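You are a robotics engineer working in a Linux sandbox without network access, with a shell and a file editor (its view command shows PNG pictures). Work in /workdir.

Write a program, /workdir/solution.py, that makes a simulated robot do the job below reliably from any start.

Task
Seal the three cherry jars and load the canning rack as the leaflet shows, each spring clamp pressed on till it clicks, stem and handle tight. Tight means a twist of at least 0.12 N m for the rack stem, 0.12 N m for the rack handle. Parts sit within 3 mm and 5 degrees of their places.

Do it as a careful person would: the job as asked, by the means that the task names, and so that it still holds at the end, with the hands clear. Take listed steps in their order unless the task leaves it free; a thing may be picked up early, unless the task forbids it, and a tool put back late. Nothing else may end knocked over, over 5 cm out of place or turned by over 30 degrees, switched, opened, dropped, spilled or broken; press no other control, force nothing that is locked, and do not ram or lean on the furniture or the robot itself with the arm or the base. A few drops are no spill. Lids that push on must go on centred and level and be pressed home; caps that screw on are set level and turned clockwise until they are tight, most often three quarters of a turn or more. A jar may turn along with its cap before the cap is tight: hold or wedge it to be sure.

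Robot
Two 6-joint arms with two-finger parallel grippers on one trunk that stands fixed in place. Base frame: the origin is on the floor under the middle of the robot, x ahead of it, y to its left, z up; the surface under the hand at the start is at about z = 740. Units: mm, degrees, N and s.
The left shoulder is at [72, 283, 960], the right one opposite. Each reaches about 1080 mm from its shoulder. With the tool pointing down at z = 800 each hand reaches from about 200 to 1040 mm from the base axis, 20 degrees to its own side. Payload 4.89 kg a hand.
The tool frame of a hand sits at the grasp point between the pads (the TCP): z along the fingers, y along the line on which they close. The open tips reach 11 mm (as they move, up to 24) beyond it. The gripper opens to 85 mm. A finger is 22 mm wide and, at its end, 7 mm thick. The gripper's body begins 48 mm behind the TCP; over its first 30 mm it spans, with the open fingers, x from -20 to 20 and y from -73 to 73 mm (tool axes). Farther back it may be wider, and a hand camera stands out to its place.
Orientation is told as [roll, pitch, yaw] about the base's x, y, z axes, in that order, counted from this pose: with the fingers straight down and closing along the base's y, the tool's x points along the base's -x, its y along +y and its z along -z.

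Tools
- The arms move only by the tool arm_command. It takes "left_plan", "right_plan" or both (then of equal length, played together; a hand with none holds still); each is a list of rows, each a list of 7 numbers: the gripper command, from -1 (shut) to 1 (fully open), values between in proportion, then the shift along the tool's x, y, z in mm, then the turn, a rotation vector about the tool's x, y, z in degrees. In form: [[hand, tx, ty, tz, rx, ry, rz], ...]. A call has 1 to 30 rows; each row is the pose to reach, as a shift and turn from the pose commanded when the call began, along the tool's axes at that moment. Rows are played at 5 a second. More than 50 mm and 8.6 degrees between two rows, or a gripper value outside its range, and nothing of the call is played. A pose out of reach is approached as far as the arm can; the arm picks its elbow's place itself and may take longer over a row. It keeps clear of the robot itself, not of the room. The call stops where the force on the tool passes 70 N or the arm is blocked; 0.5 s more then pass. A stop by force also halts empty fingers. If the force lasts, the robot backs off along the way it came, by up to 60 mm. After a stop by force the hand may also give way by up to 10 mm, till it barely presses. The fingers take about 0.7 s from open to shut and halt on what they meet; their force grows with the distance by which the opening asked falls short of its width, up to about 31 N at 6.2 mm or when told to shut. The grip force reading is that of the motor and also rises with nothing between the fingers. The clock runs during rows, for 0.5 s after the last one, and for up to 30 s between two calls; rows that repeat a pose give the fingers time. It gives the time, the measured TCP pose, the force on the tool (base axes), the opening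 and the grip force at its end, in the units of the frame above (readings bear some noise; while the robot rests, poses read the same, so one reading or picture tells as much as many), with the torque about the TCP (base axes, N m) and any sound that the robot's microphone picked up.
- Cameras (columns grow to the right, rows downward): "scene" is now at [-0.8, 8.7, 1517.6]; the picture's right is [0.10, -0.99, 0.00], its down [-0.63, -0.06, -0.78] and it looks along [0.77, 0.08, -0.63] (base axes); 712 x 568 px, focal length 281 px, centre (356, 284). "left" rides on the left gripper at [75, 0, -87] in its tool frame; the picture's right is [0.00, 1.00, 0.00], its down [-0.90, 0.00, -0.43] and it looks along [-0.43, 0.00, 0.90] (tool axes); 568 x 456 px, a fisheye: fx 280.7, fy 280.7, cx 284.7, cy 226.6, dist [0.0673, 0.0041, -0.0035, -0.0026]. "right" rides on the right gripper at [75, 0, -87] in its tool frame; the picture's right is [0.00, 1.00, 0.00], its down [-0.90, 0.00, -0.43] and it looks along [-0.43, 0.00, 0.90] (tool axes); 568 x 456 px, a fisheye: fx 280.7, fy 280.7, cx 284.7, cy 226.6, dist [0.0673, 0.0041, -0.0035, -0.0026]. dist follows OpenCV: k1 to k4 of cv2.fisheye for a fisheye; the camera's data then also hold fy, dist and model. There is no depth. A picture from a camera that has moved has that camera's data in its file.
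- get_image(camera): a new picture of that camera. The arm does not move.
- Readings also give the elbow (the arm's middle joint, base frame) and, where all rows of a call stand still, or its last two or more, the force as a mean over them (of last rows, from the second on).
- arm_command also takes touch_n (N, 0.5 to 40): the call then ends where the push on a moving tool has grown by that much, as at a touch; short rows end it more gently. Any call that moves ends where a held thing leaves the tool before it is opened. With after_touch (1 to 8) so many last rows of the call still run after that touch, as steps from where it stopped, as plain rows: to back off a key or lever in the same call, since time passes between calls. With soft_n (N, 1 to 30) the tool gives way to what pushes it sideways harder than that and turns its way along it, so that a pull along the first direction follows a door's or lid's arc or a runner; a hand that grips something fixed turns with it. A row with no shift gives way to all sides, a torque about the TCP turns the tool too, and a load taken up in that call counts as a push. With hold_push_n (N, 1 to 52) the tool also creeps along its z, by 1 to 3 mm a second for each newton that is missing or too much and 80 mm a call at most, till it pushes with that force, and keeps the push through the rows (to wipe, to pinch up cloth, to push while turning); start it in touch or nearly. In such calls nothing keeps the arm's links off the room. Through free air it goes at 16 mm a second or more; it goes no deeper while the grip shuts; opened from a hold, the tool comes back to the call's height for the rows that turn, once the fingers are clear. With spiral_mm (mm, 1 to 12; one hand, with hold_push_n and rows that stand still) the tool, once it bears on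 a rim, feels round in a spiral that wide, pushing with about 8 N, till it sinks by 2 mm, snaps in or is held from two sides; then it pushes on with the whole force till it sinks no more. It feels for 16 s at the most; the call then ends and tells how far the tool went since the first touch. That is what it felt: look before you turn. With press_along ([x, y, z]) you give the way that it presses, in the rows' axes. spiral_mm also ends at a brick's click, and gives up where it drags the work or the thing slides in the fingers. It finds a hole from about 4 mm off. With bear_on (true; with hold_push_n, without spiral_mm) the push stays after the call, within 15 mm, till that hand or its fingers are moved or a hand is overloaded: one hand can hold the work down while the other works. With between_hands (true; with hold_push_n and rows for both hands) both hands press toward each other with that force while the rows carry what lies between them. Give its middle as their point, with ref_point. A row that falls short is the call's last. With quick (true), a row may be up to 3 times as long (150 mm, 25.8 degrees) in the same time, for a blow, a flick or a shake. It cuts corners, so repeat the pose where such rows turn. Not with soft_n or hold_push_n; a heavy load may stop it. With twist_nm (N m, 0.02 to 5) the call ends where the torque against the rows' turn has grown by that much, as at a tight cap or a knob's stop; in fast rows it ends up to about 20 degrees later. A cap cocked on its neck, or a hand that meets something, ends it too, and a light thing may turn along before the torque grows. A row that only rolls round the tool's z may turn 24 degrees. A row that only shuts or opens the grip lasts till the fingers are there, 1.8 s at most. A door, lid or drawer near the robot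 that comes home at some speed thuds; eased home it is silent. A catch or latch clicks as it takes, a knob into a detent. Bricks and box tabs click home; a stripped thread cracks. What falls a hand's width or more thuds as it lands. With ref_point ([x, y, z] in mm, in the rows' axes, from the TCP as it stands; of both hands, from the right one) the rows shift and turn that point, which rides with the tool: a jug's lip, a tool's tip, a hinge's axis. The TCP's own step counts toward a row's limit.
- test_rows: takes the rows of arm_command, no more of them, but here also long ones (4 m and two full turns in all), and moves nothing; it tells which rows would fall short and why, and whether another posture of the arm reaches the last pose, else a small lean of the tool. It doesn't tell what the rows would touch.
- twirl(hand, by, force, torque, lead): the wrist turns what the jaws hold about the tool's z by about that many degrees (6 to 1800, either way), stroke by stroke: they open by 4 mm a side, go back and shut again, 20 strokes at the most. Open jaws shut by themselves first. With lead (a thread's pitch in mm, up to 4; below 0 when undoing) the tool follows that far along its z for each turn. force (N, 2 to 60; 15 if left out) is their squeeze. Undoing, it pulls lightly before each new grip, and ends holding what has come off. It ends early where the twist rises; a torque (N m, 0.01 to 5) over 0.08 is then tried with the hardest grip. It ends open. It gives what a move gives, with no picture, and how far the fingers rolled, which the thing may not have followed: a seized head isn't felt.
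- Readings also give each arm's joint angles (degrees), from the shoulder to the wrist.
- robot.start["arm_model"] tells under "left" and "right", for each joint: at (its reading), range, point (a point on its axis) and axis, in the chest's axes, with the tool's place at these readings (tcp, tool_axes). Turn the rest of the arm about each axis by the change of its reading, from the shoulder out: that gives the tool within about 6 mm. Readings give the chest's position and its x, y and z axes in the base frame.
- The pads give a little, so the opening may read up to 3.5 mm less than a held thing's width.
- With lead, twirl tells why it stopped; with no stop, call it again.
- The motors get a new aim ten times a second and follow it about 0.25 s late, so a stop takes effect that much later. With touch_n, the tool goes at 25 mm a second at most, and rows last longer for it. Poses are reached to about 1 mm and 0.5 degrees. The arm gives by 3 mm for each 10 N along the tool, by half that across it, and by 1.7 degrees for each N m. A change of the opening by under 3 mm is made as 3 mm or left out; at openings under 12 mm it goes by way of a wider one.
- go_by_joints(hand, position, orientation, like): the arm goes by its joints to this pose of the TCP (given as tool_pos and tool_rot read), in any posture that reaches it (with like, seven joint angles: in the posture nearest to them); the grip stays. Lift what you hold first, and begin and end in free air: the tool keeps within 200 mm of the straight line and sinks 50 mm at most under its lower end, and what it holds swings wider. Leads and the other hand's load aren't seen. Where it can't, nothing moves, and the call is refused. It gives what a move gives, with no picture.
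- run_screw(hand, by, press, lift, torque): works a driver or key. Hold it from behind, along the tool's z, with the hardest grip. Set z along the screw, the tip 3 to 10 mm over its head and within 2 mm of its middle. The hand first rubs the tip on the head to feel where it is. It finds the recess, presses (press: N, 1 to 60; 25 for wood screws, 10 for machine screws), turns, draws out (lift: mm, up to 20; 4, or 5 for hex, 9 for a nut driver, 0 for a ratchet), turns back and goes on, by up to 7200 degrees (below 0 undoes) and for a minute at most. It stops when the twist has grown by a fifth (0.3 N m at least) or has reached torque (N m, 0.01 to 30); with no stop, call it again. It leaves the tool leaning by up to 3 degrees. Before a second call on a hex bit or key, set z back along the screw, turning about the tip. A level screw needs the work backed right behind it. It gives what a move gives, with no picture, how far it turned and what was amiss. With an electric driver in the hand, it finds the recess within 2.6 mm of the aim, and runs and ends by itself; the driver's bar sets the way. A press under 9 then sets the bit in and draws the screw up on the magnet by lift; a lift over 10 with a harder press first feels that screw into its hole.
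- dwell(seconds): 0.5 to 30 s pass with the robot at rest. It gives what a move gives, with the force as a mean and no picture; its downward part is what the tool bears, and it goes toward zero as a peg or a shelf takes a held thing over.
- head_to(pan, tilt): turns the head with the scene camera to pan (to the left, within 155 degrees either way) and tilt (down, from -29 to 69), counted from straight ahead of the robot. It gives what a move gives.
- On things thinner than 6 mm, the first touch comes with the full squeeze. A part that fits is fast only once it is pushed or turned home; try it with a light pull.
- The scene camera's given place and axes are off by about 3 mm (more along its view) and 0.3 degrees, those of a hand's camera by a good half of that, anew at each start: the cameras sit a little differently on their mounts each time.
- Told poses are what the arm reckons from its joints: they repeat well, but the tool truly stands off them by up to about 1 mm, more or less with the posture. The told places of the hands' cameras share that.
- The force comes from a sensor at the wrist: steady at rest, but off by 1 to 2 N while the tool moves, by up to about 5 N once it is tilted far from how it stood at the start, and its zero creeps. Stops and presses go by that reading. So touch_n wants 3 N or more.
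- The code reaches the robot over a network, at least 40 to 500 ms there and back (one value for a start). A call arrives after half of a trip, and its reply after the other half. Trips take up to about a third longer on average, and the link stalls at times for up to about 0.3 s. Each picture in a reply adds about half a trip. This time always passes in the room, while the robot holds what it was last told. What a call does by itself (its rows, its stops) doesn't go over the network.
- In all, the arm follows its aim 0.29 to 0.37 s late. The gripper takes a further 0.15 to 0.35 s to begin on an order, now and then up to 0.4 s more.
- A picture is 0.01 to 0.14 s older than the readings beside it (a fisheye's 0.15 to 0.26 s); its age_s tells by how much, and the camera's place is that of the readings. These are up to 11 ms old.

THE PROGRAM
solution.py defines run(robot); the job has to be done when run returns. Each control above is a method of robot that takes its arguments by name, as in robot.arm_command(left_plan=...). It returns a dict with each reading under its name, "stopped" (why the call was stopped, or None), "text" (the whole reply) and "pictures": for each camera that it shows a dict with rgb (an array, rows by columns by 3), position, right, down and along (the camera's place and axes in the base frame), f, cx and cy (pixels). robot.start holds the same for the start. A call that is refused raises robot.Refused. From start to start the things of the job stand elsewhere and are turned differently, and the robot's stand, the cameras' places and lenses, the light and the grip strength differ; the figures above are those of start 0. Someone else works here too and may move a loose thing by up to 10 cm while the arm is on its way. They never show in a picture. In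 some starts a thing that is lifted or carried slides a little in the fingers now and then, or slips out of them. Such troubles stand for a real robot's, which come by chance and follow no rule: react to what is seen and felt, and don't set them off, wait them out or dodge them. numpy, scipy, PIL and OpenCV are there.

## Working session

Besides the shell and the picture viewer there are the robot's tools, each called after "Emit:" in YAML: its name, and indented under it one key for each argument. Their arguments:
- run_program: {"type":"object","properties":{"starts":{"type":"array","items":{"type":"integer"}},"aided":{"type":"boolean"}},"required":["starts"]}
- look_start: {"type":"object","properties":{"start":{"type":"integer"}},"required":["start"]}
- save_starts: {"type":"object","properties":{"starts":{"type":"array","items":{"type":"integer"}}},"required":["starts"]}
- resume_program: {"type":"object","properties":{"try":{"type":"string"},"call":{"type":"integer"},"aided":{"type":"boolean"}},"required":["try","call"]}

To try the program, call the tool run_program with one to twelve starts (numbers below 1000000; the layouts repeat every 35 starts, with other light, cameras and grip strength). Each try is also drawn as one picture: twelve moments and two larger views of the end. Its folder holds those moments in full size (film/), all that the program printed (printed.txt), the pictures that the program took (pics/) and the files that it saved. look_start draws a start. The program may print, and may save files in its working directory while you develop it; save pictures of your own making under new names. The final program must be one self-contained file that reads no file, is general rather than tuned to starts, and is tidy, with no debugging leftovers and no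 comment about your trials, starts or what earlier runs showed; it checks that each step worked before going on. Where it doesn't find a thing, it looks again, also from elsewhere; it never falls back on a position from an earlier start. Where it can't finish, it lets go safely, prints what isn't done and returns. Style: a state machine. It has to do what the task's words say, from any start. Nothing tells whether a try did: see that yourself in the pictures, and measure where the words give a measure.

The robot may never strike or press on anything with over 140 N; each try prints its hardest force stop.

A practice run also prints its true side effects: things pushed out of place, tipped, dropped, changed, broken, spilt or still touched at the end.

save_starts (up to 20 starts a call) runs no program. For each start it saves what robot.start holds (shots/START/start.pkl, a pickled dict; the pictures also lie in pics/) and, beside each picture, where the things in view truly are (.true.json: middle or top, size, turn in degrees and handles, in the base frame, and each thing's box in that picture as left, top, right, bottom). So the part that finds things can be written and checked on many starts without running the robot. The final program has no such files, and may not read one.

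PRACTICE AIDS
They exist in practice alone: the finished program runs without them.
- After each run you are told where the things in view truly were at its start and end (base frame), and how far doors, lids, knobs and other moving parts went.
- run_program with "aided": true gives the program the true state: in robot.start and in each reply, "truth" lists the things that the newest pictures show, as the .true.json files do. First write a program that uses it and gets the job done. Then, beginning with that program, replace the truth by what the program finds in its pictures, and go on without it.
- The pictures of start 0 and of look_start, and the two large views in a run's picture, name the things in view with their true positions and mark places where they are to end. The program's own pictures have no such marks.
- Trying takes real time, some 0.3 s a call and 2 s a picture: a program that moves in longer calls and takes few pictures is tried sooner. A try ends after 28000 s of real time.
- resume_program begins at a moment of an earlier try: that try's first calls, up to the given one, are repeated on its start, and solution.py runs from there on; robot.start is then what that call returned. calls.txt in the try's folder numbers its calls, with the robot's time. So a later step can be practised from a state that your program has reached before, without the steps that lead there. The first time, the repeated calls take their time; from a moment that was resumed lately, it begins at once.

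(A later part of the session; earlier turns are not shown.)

```bash
cd /workdir; cat src/50_rack.py src/60_plan.py; cat exp/dev.py; cat mk.sh lg.sh; cat dev/r.py dev/ed.py
```

```text
# --------------------------------------------------------------------------- the rack

PLATE_TOP = TABLE + 7
SEATS = circle(54, 0, 3)
RACK_HOLES = np.array([radius * heading(60 + 120 * k + angle) for k in range(3)
                       for radius, angle in ((40, 0), (60, 0), (80, 0), (78, 13), (78, -13))])


def make_rack():
    """The rack's frame lies in the middle of its plate's top, with x toward a seat."""
    collar = solid((27, 11), (30.5, 11))
    skin = np.vstack([solid((95, -7), (95, 0), (0, 0)), solid((4, 17), (0, 17)), *(collar + seat for seat in SEATS)])
    return Kind('rack', [], skin, 0 * Z, [Hold((0, 0, 10), 8, (4,), gap=5.5, lean=20)])


RACK = make_rack()


def spot_rack(pictures, low, high):
    """Searches an area for the pattern of the rack's dark holes."""
    grid = Map(low, high, 2.0)

    def dark_spots(rgb, _):
        grey = rgb.mean(2)
        closed = cv2.morphologyEx(blur(grey, 0.7), cv2.MORPH_CLOSE, np.ones((9, 9)))
        return ramp(1 - blur(grey, 1.0) / (closed + 5), 0.1, 0.5)

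    spots = blur(grid.fuse(pictures, PLATE_TOP, dark_spots), 0.7)
    spots -= blur(spots, 5)
    score, yaws = grid.match(spots[..., None], lambda yaw: (RACK_HOLES @ turn(Z, yaw).T, [0] * 15), range(120, 240, 2))
    cell = np.unravel_index(score.argmax(), score.shape)
    return posed(RACK, at_height(grid.xy[cell], PLATE_TOP), float(yaws[cell])) if score[cell] > 0.12 else None


def hole_pixels(picture, rack):
    """The numbers and pixel positions of those holes that the picture shows whole."""
    patch = np.moveaxis(np.indices((49, 49)) - 24, 0, -1) * 0.4
    radius = np.linalg.norm(patch, axis=2)
    numbers, pixels = [], []
    for number, hole in enumerate(rack.place(RACK_HOLES)):
        for _ in range(4):
            seen = picture.project(hole + np.dstack([patch, 0 * radius]))
            grey = picture.colours(seen).mean(2)
            plate, dark = np.median(grey[(radius > 7) & (radius < 9)]), np.percentile(grey[radius < 7], 15)
            weight = ramp((plate - grey) / (plate - dark + 1e-6), 0.3, 0.7) * (radius < 7.5)
            hole = hole + at_height((patch * weight[..., None]).sum((0, 1)) / (weight.sum() + 1e-6), 0)
        misfit = np.abs(weight - ramp(-radius, -5.4, -4.6)).sum() * 0.16
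        if picture.shows(seen).all() and dark < 0.8 * plate and misfit < 17:
            numbers.append(number)
            pixels.append(picture.project(hole))
    return numbers, np.array(pixels).reshape(-1, 2)


def shows_rack(picture, rack):
    """Whether a picture shows holes right where the rack is thought to have them."""
    numbers, pixels = hole_pixels(picture, rack)
    return (np.linalg.norm(pixels - picture.project(rack.place(RACK_HOLES[numbers])), axis=1) < 3).any()


def fit_rack(pictures, rack, calibrate=False):
    """Fits the rack to its holes, and on request the camera's mount too. None if too few holes agree."""
    arm = pictures[0].arm
    lens = arm.lens
    for _ in range(2):
        sightings = [hole_pixels(picture, rack) for picture in pictures]
        if sum(len(numbers) for numbers, _ in sightings) < 4:
            return None

        def misses(x):
            holes = posed(RACK, x[:3], x[3]).place(RACK_HOLES)
            if calibrate:
                for picture in pictures:
                    picture.mount(x[4:])
            errors = [(picture.project(holes[numbers]) - pixels).ravel()
                      for picture, (numbers, pixels) in zip(pictures, sightings)]
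            priors = [(x[2] - PLATE_TOP) * 0.6], x[4:7] * 0.25, x[7:] * 2.5
            return np.concatenate([*errors, *priors])

        result = least_squares(misses, [*rack.p, rack.yaw, *(lens if calibrate else [])], loss='soft_l1', f_scale=0.4)
        rack, lens = posed(RACK, result.x[:3], result.x[3]), result.x[4:]
    errors = np.linalg.norm(misses(result.x)[:-7 if calibrate else -1].reshape(-1, 2), axis=1)
    if (errors < 1.6).sum() < max(4, 0.6 * len(errors)):
        return None
    if calibrate:
        arm.lens = lens
    return rack


# --------------------------------------------------------------------------- planning

@lru_cache(maxsize=None)
def finger_points(opening):
    tip, face = tip_reach(opening), opening / 2
    finger = np.vstack([filled((-11, 11), (face, face + 7.5), (tip - 12, tip)),
                        filled((-11, 11), (face, face + 14), (tip - 36, tip - 12), 5)])
    return np.vstack([finger, finger * (1, -1, 1)])


@lru_cache(maxsize=None)
def hand_points(opening):
    """The fingers' links, the gripper's body, its housing and its camera."""
    tip, face = tip_reach(opening), opening / 2
    links = np.vstack([filled((-17, 17), (face, face + reach), (tip - up, tip - up), 9)
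                       for up, reach in ((32, 19), (41, 25), (50, 30), (59, 34))])
    knuckles = 64 + 9 * opening / OPEN
    return np.vstack([links, links * (1, -1, 1), filled((-20, 20), (-knuckles, knuckles), (-78, -48), 12),
                      filled((-58, 40), (-42, 42), (-190, -78), 15), filled((55, 97), (-20, 20), (-120, -80), 12)])


TALLEST = TABLE + 128
LEANS = sorted({sign * lean for lean in (0, 6, 12, 20, 28, 35, 45, 55, 61) for sign in (1, -1)}, key=abs)
SLIDES = {JAR: 26, STEM: 26}    # how far the long parts can slide down and yet stay in the fingers
WRIST_BALL = lathe((0, -62), (22, -58), (42, -46), (56, -26), (62, 0), count=18)


def bulk_points(arm, p, R, opening):
    """The hand without its fingers, and the wrist, at a pose."""
    joints = p - 242 * R[:, 2], arm.wrist(p, R[:, 2])[0]
    return np.vstack([p + hand_points(opening) @ R.T, *(joint + WRIST_BALL for joint in joints)])


class Relief:
    """The height of whatever stands on the table, on a millimetre grid."""

    LOW, SHAPE = vec(250, -800), (1050, 1650)

    def __init__(self, things, boards=(), floor=TABLE):
        self.heights = np.full(self.SHAPE, floor, np.float32)
        self.widened = {}
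        surfaces = [thing.place(thing.kind.skin) for thing in things]
        if boards:
            leaflet = filled((0, 200), (-225, 225), (0, 0), 2.5)
            leaflet[:, 2] = np.minimum(2 * leaflet[:, 0], 280)
            surfaces += [leaflet + (boards[0].p + boards[1].p) / 2 + 160 * X, boards[0].place(RAILS),
                         boards[1].place(HOLDERS), *(board.place(BOARD_FACE) for board in boards)]
        for points in surfaces:
            np.maximum.at(self.heights, self.cells(points), points[:, 2])

    def cells(self, points):
        return tuple(np.clip(np.rint(points[:, :2] - self.LOW).astype(int), 0, np.array(self.SHAPE) - 1).T)

    def tops(self, points, margin):
        """The height of the tallest thing within a margin of each point."""
        if margin not in self.widened:
            disc = cv2.getStructuringElement(cv2.MORPH_ELLIPSE, (2 * margin + 1,) * 2)
            self.widened[margin] = cv2.dilate(self.heights, disc)
        return self.widened[margin][self.cells(points)]

    def headroom(self, points, margin):
        return float((points[:, 2] - self.tops(points, margin)).min())

    def room(self, arm, p, R, hold):
        """How far the fingers keep from other things as the hand comes down to a pose; 0 if it can't."""
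        if not (arm.reaches(p, R, 6) and arm.reaches(p + 70 * Z, R)):
            return 0
        if self.headroom(bulk_points(arm, p, R, hold.opening), 8) < 4:
            return 0
        fingers = p + np.vstack([finger_points(hold.opening), finger_points(hold.width)]) @ R.T
        return next((margin for margin in (8, 5, 3, 2) if self.headroom(fingers, margin) > 1.1), 0)


@dataclass
class Grip:
    """A pose of the tool for taking a part, and how the part then lies in the hand."""
    hold: Hold
    p: np.ndarray
    R: np.ndarray
    load: Thing
    cost: float
    further: float      # how much deeper the fingers may feel their way


def closing_ways(thing, hold):
    """Level directions in which the fingers may close, each with the part's direction that it lines up."""
    axis = thing.R[:, 2]
    if hold.across:
        ways = [sign * thing.R @ across for across in hold.across for sign in (1, -1)]
        return [(heading(bearing(way) + skew), way) for way in ways if abs(way[2]) < 0.55 for skew in hold.skews]
    first = bearing(axis) + 90 if 2 < thing.tilt < 178 else 0
    levels = [heading(first + angle) for angle in range(0, 360, 15)]
    return [(level, unit(level - axis * (level @ axis))) for level in levels if abs(level @ axis) < 0.25]


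def tips_for(point, down, depth):
    """Where the middle of the fingertips is when their lowest edge is at a depth below a point between the pads."""
    sine, cosine = math.hypot(*down[:2]), -down[2]
    past = (depth - 11 * sine) / cosine
    forward = max(0, 0.6 * depth * cosine - past) / sine if sine > 0.4 else 0
    return point + past * down + forward * unit(at_height(down, 0))


def grips(arm, thing, relief):
    """All the ways in which an arm can take a thing, best first."""
    found = []
    for rank, hold in enumerate(thing.kind.holds):
        point = thing.place(vec(*hold.point))
        for closing, way in closing_ways(thing, hold):
            R_held = swing(way, closing) @ thing.R
            held = Thing(thing.kind, point - R_held @ hold.point, R_held)
            for lean in LEANS:
                if abs(lean) > hold.lean:
                    break
                down = turn(closing, lean) @ -Z
                R = np.column_stack([np.cross(closing, down), closing, down])
                for aside, (shallower, depth) in product(hold.asides, enumerate(hold.depths)):
                    p = tips_for(point, down, depth) - tip_reach(hold.width) * down
                    room = relief.room(arm, p + aside * closing, R, hold)
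                    if room:
                        cost = (60 / room + 0.5 * abs(lean) + 2 * angle_between(way, closing) + 4 * rank + 8 * shallower
                                + 3 * abs(aside) + 0.03 * abs(arm.roll(p, R) - arm.roll(arm.p, arm.R)))
                        further = hold.gropes * (hold.depths[0] - depth)
                        found.append(Grip(hold, p + aside * closing, R, held.within(p, R), cost, further))
                        break
    return sorted(found, key=lambda grip: grip.cost)


def tool_for(load, goal):
    """The tool's pose at which what it holds has the goal's pose."""
    R = goal.R @ load.R.T
    return goal.p - R @ load.p, R


def stood_on(load, place, up):
    """Poses, at all yaws, in which a load rests on a place with this direction of its own pointing up."""
    R = swing(FINGERS_DOWN @ load.R @ up, Z) @ FINGERS_DOWN @ load.R
    thing = Thing(load.kind, np.zeros(3), R)
    thing = thing.moved(place - at_height(thing.middle, thing.place(thing.kind.skin)[:, 2].min()))
    return [thing.moved(0, turn(Z, yaw)) for yaw in range(0, 360, 20)]


def lean_at(load, goal):
    return angle_between(tool_for(load, goal)[1][:, 2], -Z)


def best_goal(arm, load, hold, goals, relief):
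    """That one of several poses to which a load is brought most easily; None if there is no room at any."""
    options = []
    for goal in goals:
        p, R = tool_for(load, goal)
        room = relief.room(arm, p, R, hold) if abs(R[2, 1]) < 0.2 and lean_at(load, goal) < 62 else 0
        if room:
            roll = arm.roll(p, R)
            cost = 60 / room + 0.03 * abs(roll - arm.roll(arm.p, arm.R)) + 0.1 * max(0, abs(roll) - 130)
            options.append((cost + 0.3 * lean_at(load, goal) + 0.1 * max(0, 900 - arm.wrist(p, R[:, 2])[0][2]), goal))
    return min(options, key=lambda option: option[0])[1] if options else None


def in_view(p, R, point):
    """Whether the hand's camera, at a pose of the tool, has a point well within its picture and clear of the fingers."""
    x, y, z = (point - p) @ R - CAMERA_ON_TOOL
    ahead, aside = math.degrees(math.atan2(x, z)), abs(math.degrees(math.atan2(y, math.hypot(x, z))))
    return -28 < ahead < 13 and aside < 42


def view_pose(arm, point, relief, distance, yaw=None):
    """A pose from which the hand's camera looks down on a point, near to a yaw if one is wanted."""
    wanted = bearing(-arm.R[:, 0]) if yaw is None else yaw
    options = []
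    for offset in range(-180, 180, 20):
        for lean in range(0, 40, 5):
            R = tool_axes(wanted + offset, lean, bearing(point - arm.base))
            p = point - distance * R @ vec(-0.14, 0, 0.99) - R @ CAMERA_ON_TOOL
            p = p + Z * max(0, 16 - relief.headroom(carried_points(arm, p, R), 14))
            if arm.reaches(p, R, 4):
                options.append((lean + 0.12 * abs(offset) + 0.1 * p[2] + 0.03 * abs(arm.roll(p, R)), p, R))
                break
    if not options:
        raise Failed(f'the {arm.side} camera cannot be brought over {np.round(point)}')
    return min(options, key=lambda option: option[0])[1:]


def carried_points(arm, p, R, opening=None):
    """All that moves with the tool, at a pose."""
    opening = round(arm.opening if opening is None else opening)
    points = [bulk_points(arm, p, R, opening), p + finger_points(opening) @ R.T]
    if arm.load:
        points.append(arm.load.carried_by(p, R).place(arm.load.kind.skin) - SLIDES.get(arm.load.kind, 0) * Z)
    return np.vstack(points)




# ---- development logging
import pickle as _pk, time as _tm, traceback as _tb
np.set_printoptions(precision=1,suppress=True,linewidth=220)
class _D: calls=0; t=0; truth={}; pics=[]; f=None; job=None
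def log(*a):
    if _D.f is None: _D.f=open('log.txt','w')
    print('%4d'%_D.calls,*[round(x,2) if isinstance(x,float) else x for x in a],file=_D.f,flush=True)
class _Spy:
    def __init__(s,r): s._r=r; s.start=r.start; s.Refused=r.Refused
    def __getattr__(s,n):
        def f(**k):
            r=getattr(s._r,n)(**k); _D.calls+=1; _D.t=r.get('time',_D.t); _D.last=r
            if 'heard' in r.get('text',''): log('  HEARD',r['text'].split('heard')[1][:60].split('\n')[0])
            if r.get('stopped') and 'as much as was asked' not in r['stopped']: log('  STOP',r['stopped'][:80])
            return r
        return f
def _d(t): return 'None' if t is None else '%s %s t%.0f y%.0f s%.2f'%(t.kind.name,t.p,t.tilt,t.yaw,t.score)
def _wrap(cls,name,after=None,before=None):
    old=getattr(cls,name)
    def new(*a,**k):
        if before: before(*a,**k)
        r=old(*a,**k)
        if after: after(r,*a,**k)
        return r
    setattr(cls,name,new)
def _pic(r,arm):
    d=dict(_D.last['pictures'][arm.side]); d.pop('rgb'); r.n=len(_D.pics); _D.P=r
    _D.pics.append(dict(data=d,side=arm.side,p=arm.p,R=arm.R,opening=arm.opening,lens=arm.lens,call=_D.calls,truth=_D.last.get('truth'),
        png=cv2.imencode('.jpg',r.rgb,[cv2.IMWRITE_JPEG_QUALITY,97,cv2.IMWRITE_JPEG_SAMPLING_FACTOR,cv2.IMWRITE_JPEG_SAMPLING_FACTOR_444])[1],
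        held=arm.load and (arm.load.kind.name,arm.held.p,arm.held.R)))
_wrap(Arm,'picture',_pic)
_fnd=find
def find(k,c,P,g,o,a):
    r=_fnd(k,c,P,g,o,a); log('find #%d-%d'%(P[0].n,P[-1].n),k.name,c,' '.join('%d@%d,%d,%d'%(t.score*100,*t.middle) for t in r[:5])); return r
_wrap(Arm,'jaws',lambda r,a,w:w==0 and setattr(_D,'op',a.opening))
_wrap(Bench,'calibrate',lambda r,b,a:log('lens',a.side,a.lens[:3],a.lens[3:]*10))
_wrap(Bench,'look_anew',lambda r,b,t,P:log(' seen #%d'%P[-1].n,_d(r) if r else 'NOT '+_d(t)))
_wrap(Bench,'grasp',lambda r,b,a,g:log(' grasped op %.1f'%a.opening,'err',a.p-g.p),lambda b,a,g:log('GRASP',g.load.kind.name,'hold',[h is g.hold for h in g.load.kind.holds].index(True),'lean %.0f cost %.0f roll %.0f'%(angle_between(g.R[:,2],-Z),g.cost,a.roll(g.p,g.R))))
_wrap(Bench,'release',None,lambda b,a:log(' release',_d(a.held) if a.load else a.p,'lean %.0f'%angle_between(a.R[:,2],-Z),'F',a.force))
_wrap(Arm,'feel_down',lambda r,a,p,*x:r and log('  touch',a.held.p if a.load else a.p,'short %.1f'%(a.p[2]-p[2])))
def _sits(self,arm,g,pictures,anew=False):
    global fit
    old=fit; F=[]
    def f(*a,**k): F.append(old(*a,**k)); return F[-1]
    fit=f
    try: ok=_sits0(self,arm,g,pictures,anew)
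    finally: fit=old
    n=3 if g.kind is STEM else 1; s=max(F[:n],key=score_of); r=max(F[n:],key=score_of)
    log(' confirm' if self.state is not State.REVIEW else ' review','#%d'%(len(_D.pics)-1),g.kind.name,'OK' if ok else 'BAD','seated %.2f'%s.score,s.p-g.p,'free %.2f'%r.score,r.middle-g.middle,'t%.0f dyaw %.0f'%(r.tilt,wrap(r.yaw-g.yaw)),'rack',self.bench.rack.p[:2],'%.0f'%self.bench.rack.yaw)
    return ok
_sits0=Job.sits; Job.sits=_sits
_wrap(Job,'insert',lambda r,j,a,g,t:r or log(' insert FAILED'),lambda j,a,g,t:log('INSERT #%d'%(len(_D.pics)-1),_d(g),'jar',[m for m in j.bench.mounted if m.kind is JAR][j.next_seat(g.kind)].p[:2]-SEATS[j.next_seat(g.kind)][:2] if g.kind in(RING,LID,CLAMP) else ''))
_wrap(Bench,'come_to_rack',lambda r,b,a,p,R:r or log(' doorstep NOT seen #%d'%(len(_D.pics)-1)))
_wrap(Bench,'locate_rack',None,lambda b,a:a.load and log(' locate with load'))
_wrap(Job,'probe',lambda r,j,a,p,R,rim:log('  probe gap',r,'off',(a.p-p)[:2]))
_wrap(Bench,'drag_out',lambda r,b,a,t:log(' dragged',a.p),lambda b,a,t:log('DRAG',_d(t)))
_wrap(Bench,'measure_stem',lambda r,b,a:log(' measured',_d(a.held)))
_wrap(Job,'check',lambda r,j:log(' check',_d(fit(j.bench.on_rack(WHEEL)[0],[_D.P],(1,1,1,1,1,10),8)),'want',_d(j.bench.on_rack(WHEEL)[0])))
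def _play(r,a,poses,**o):
    if 'hold_push_n' in o: log('  push',o['hold_push_n'],'rows',len(poses),a.p,'roll %.0f'%a.roll(a.p,a.R),'F',a.force,'M',np.round(a.moment*100),'op %.1f'%a.opening)
_wrap(Arm,'play',_play)
def print(*a,**k):
    import builtins
    if 'file' not in k: log('PRINT',*a,'op',getattr(_D,'op',0),*[x.p for x in [_D.job.bench.active] if x])
    builtins.print(*a,**k)
_K={k.name:k for k in(JAR,RING,LID,CLAMP,WHEEL,HANDLE,STEM,RACK)}; _CK={}
def _ck(job,st):
    b=job.bench; e=lambda L:[(t.kind.name,t.p,t.R) for t in L]
    _CK[_D.calls]=dict(state=st.name,boards=e(b.boards),rack=b.rack and e([b.rack]),loose=e(b.loose),mounted=e(b.mounted),lens=[a.lens for a in b.arms],width=[a.width for a in b.arms],active=b.active and b.active.side,
        lost=[a.lost for a in b.arms],clamps_home=job.clamps_home)
    _pk.dump(_CK,open('ck.pkl','wb')); log('==',st.name,'t %.0f'%_D.t)
RESUME=None
def run(robot):
    job=_D.job=Job(_Spy(robot))
    for st,f in list(job.steps.items()): job.steps[st]=lambda st=st,f=f:(_ck(job,st),f())[1]
    if RESUME:
        import glob; c=_pk.load(open(glob.glob('/workdir/runs/%s/ck.pkl'%RESUME[0])[0],'rb'))[RESUME[1]]; b=job.bench; u=lambda L:[Thing(_K[n],p,R) for n,p,R in L]
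        b.boards=[Thing(k,p,R) for k,(n,p,R) in zip((BOARD,PARTS_BOARD),c['boards'])]; b.rack=u(c['rack'])[0]; b.loose=u(c['loose']); b.mounted=u(c['mounted'])
        for a,l,w in zip(b.arms,c['lens'],c['width']):
            a.lens,a.width=l,w
            if a.side==c['active']: b.active=a
        for a,l in zip(b.arms,c.get('lost',[None]*2)): a.lost=l
        job.clamps_home=c.get('clamps_home',3); job.state=State[c['state']]; _D.calls=RESUME[1]
    try: job.run()
    finally:
        log('END t %.0f pics %d cpu %.0f'%(_D.t,len(_D.pics),_tm.process_time())); _pk.dump(_D.pics,open('pics.pkl','wb'))
#!/bin/bash
# mk.sh [final | RUN CALL]
cd /workdir; if [ "$1" = final ]; then cat src/*.py > solution.py; else cat src/*.py exp/dev.py > solution.py; [ -n "$2" ] && sed -i "s/^RESUME=None/RESUME=('$1',$2)/" solution.py; fi; python3 -m py_compile solution.py
#!/bin/bash
# lg.sh RUN FROM TO [grep -v pattern]
awk -v a=$2 -v b=$3 '$1>=a && $1<=b' runs/$1/log.txt | grep -v "${4:-push 12\|push 25}" | sed 's/stopped in row [0-9]* //; s/; the comm.*//' | cut -c1-140
import glob,types,time,pickle,os,sys
for f in sorted(glob.glob('/workdir/src/[1-7]*.py')): exec(compile(open(f).read(),f,'exec'))
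from data import save
np.set_printoptions(precision=1,suppress=True,linewidth=200)
K={k.name:k for k in(JAR,RING,LID,CLAMP,WHEEL,HANDLE,STEM,RACK)}
def fake_arm(side,p=None,R=None,opening=85):
    a=Arm.__new__(Arm); a.side=side; a.sign=1 if side=='left' else -1; a.base=vec(60,420*a.sign,960); a.lens=np.zeros(6)
    a.load=a.hold=None; a.p=vec(700,-200,900) if p is None else p; a.R=tool_axes(0) if R is None else R; a.opening=a.width=opening; return a
class rp:
    def __init__(s,run): s.D=pickle.load(open(glob.glob('/workdir/runs/%s/pics.pkl'%run)[0],'rb'))
    def __len__(s): return len(s.D)
    def __getitem__(s,n):
        d=s.D[n]; a=fake_arm(d['side'],d['p'],d['R'],d['opening']); a.lens=d['lens']
        P=Picture(dict(d['data'],rgb=cv2.imdecode(d['png'],1)),a); P.truth=d['truth']; P.call=d['call']; P.n=n
        P.held=d['held'] and Thing(K[d['held'][0]],*d['held'][1:]); return P
def ck(run,call=None):
    C=pickle.load(open(glob.glob('/workdir/runs/%s/ck.pkl'%run)[0],'rb')); c=C[max(k for k in C if call is None or k<=call)]
    u=lambda L:[Thing(K[n],p,R) for n,p,R,*_ in L]
    b=Bench.__new__(Bench); b.arms=b.left,b.right=fake_arm('left'),fake_arm('right')
    b.boards=[Thing(k,p,R) for k,(n,p,R,*_) in zip((BOARD,PARTS_BOARD),c['boards'])]; b.rack=c['rack'] and u(c['rack'])[0]; b.loose=u(c['loose']); b.mounted=u(c['mounted']); b.blocked=[]; b.misgrips=Counter(); b.rounds=0; return b
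def overlay(thing,p,half=50,size=200,draw=True,more=()):
    uv=p.project(thing.middle); h=half*p.focal[0]/np.linalg.norm(thing.middle-p.position); k=size/2/h
    im=cv2.warpAffine(p.rgb,np.array([[1/k,0,uv[0]-h],[0,1/k,uv[1]-h]]),(size,size),flags=cv2.INTER_CUBIC|cv2.WARP_INVERSE_MAP)
    for t in [thing,*more]:
      c=edge_candidates(t,p,3) if draw else None
      if c:
        g=(c[3]*np.exp(-.5*(c[2]/c[4])**2)).max(1)
        for q,v in zip((p.project(c[0])-uv+h)*k,g): cv2.circle(im,(int(round(q[0])),int(round(q[1]))),1 if size>260 else 0,(0,255,0) if v>.3 else (0,80,255),-1)
    cv2.putText(im,'#%d %.2f t%d'%(getattr(p,'n',0),thing.score,thing.tilt),(2,11),0,.4,(255,0,255),1)
    return im
def d_(t): return 'None' if t is None else '%s %s t%.0f y%.0f s%.2f'%(t.kind.name,t.p,t.tilt,t.yaw,t.score)
def sub(f,a,b):
    import glob
    f=glob.glob('/workdir/src/%s*.py'%f)[0] if not f.endswith('.py') else f
    s=open(f).read(); assert s.count(a)==1,(f,a,s.count(a)); open(f,'w').write(s.replace(a,b))
def cut(f,a,b,new):
    import glob
    f=glob.glob('/workdir/src/%s*.py'%f)[0]; s=open(f).read(); assert s.count(a)==1,a
    i=s.index(a); j=s.index(b,i); open(f,'w').write(s[:i]+new+s[j:])
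```

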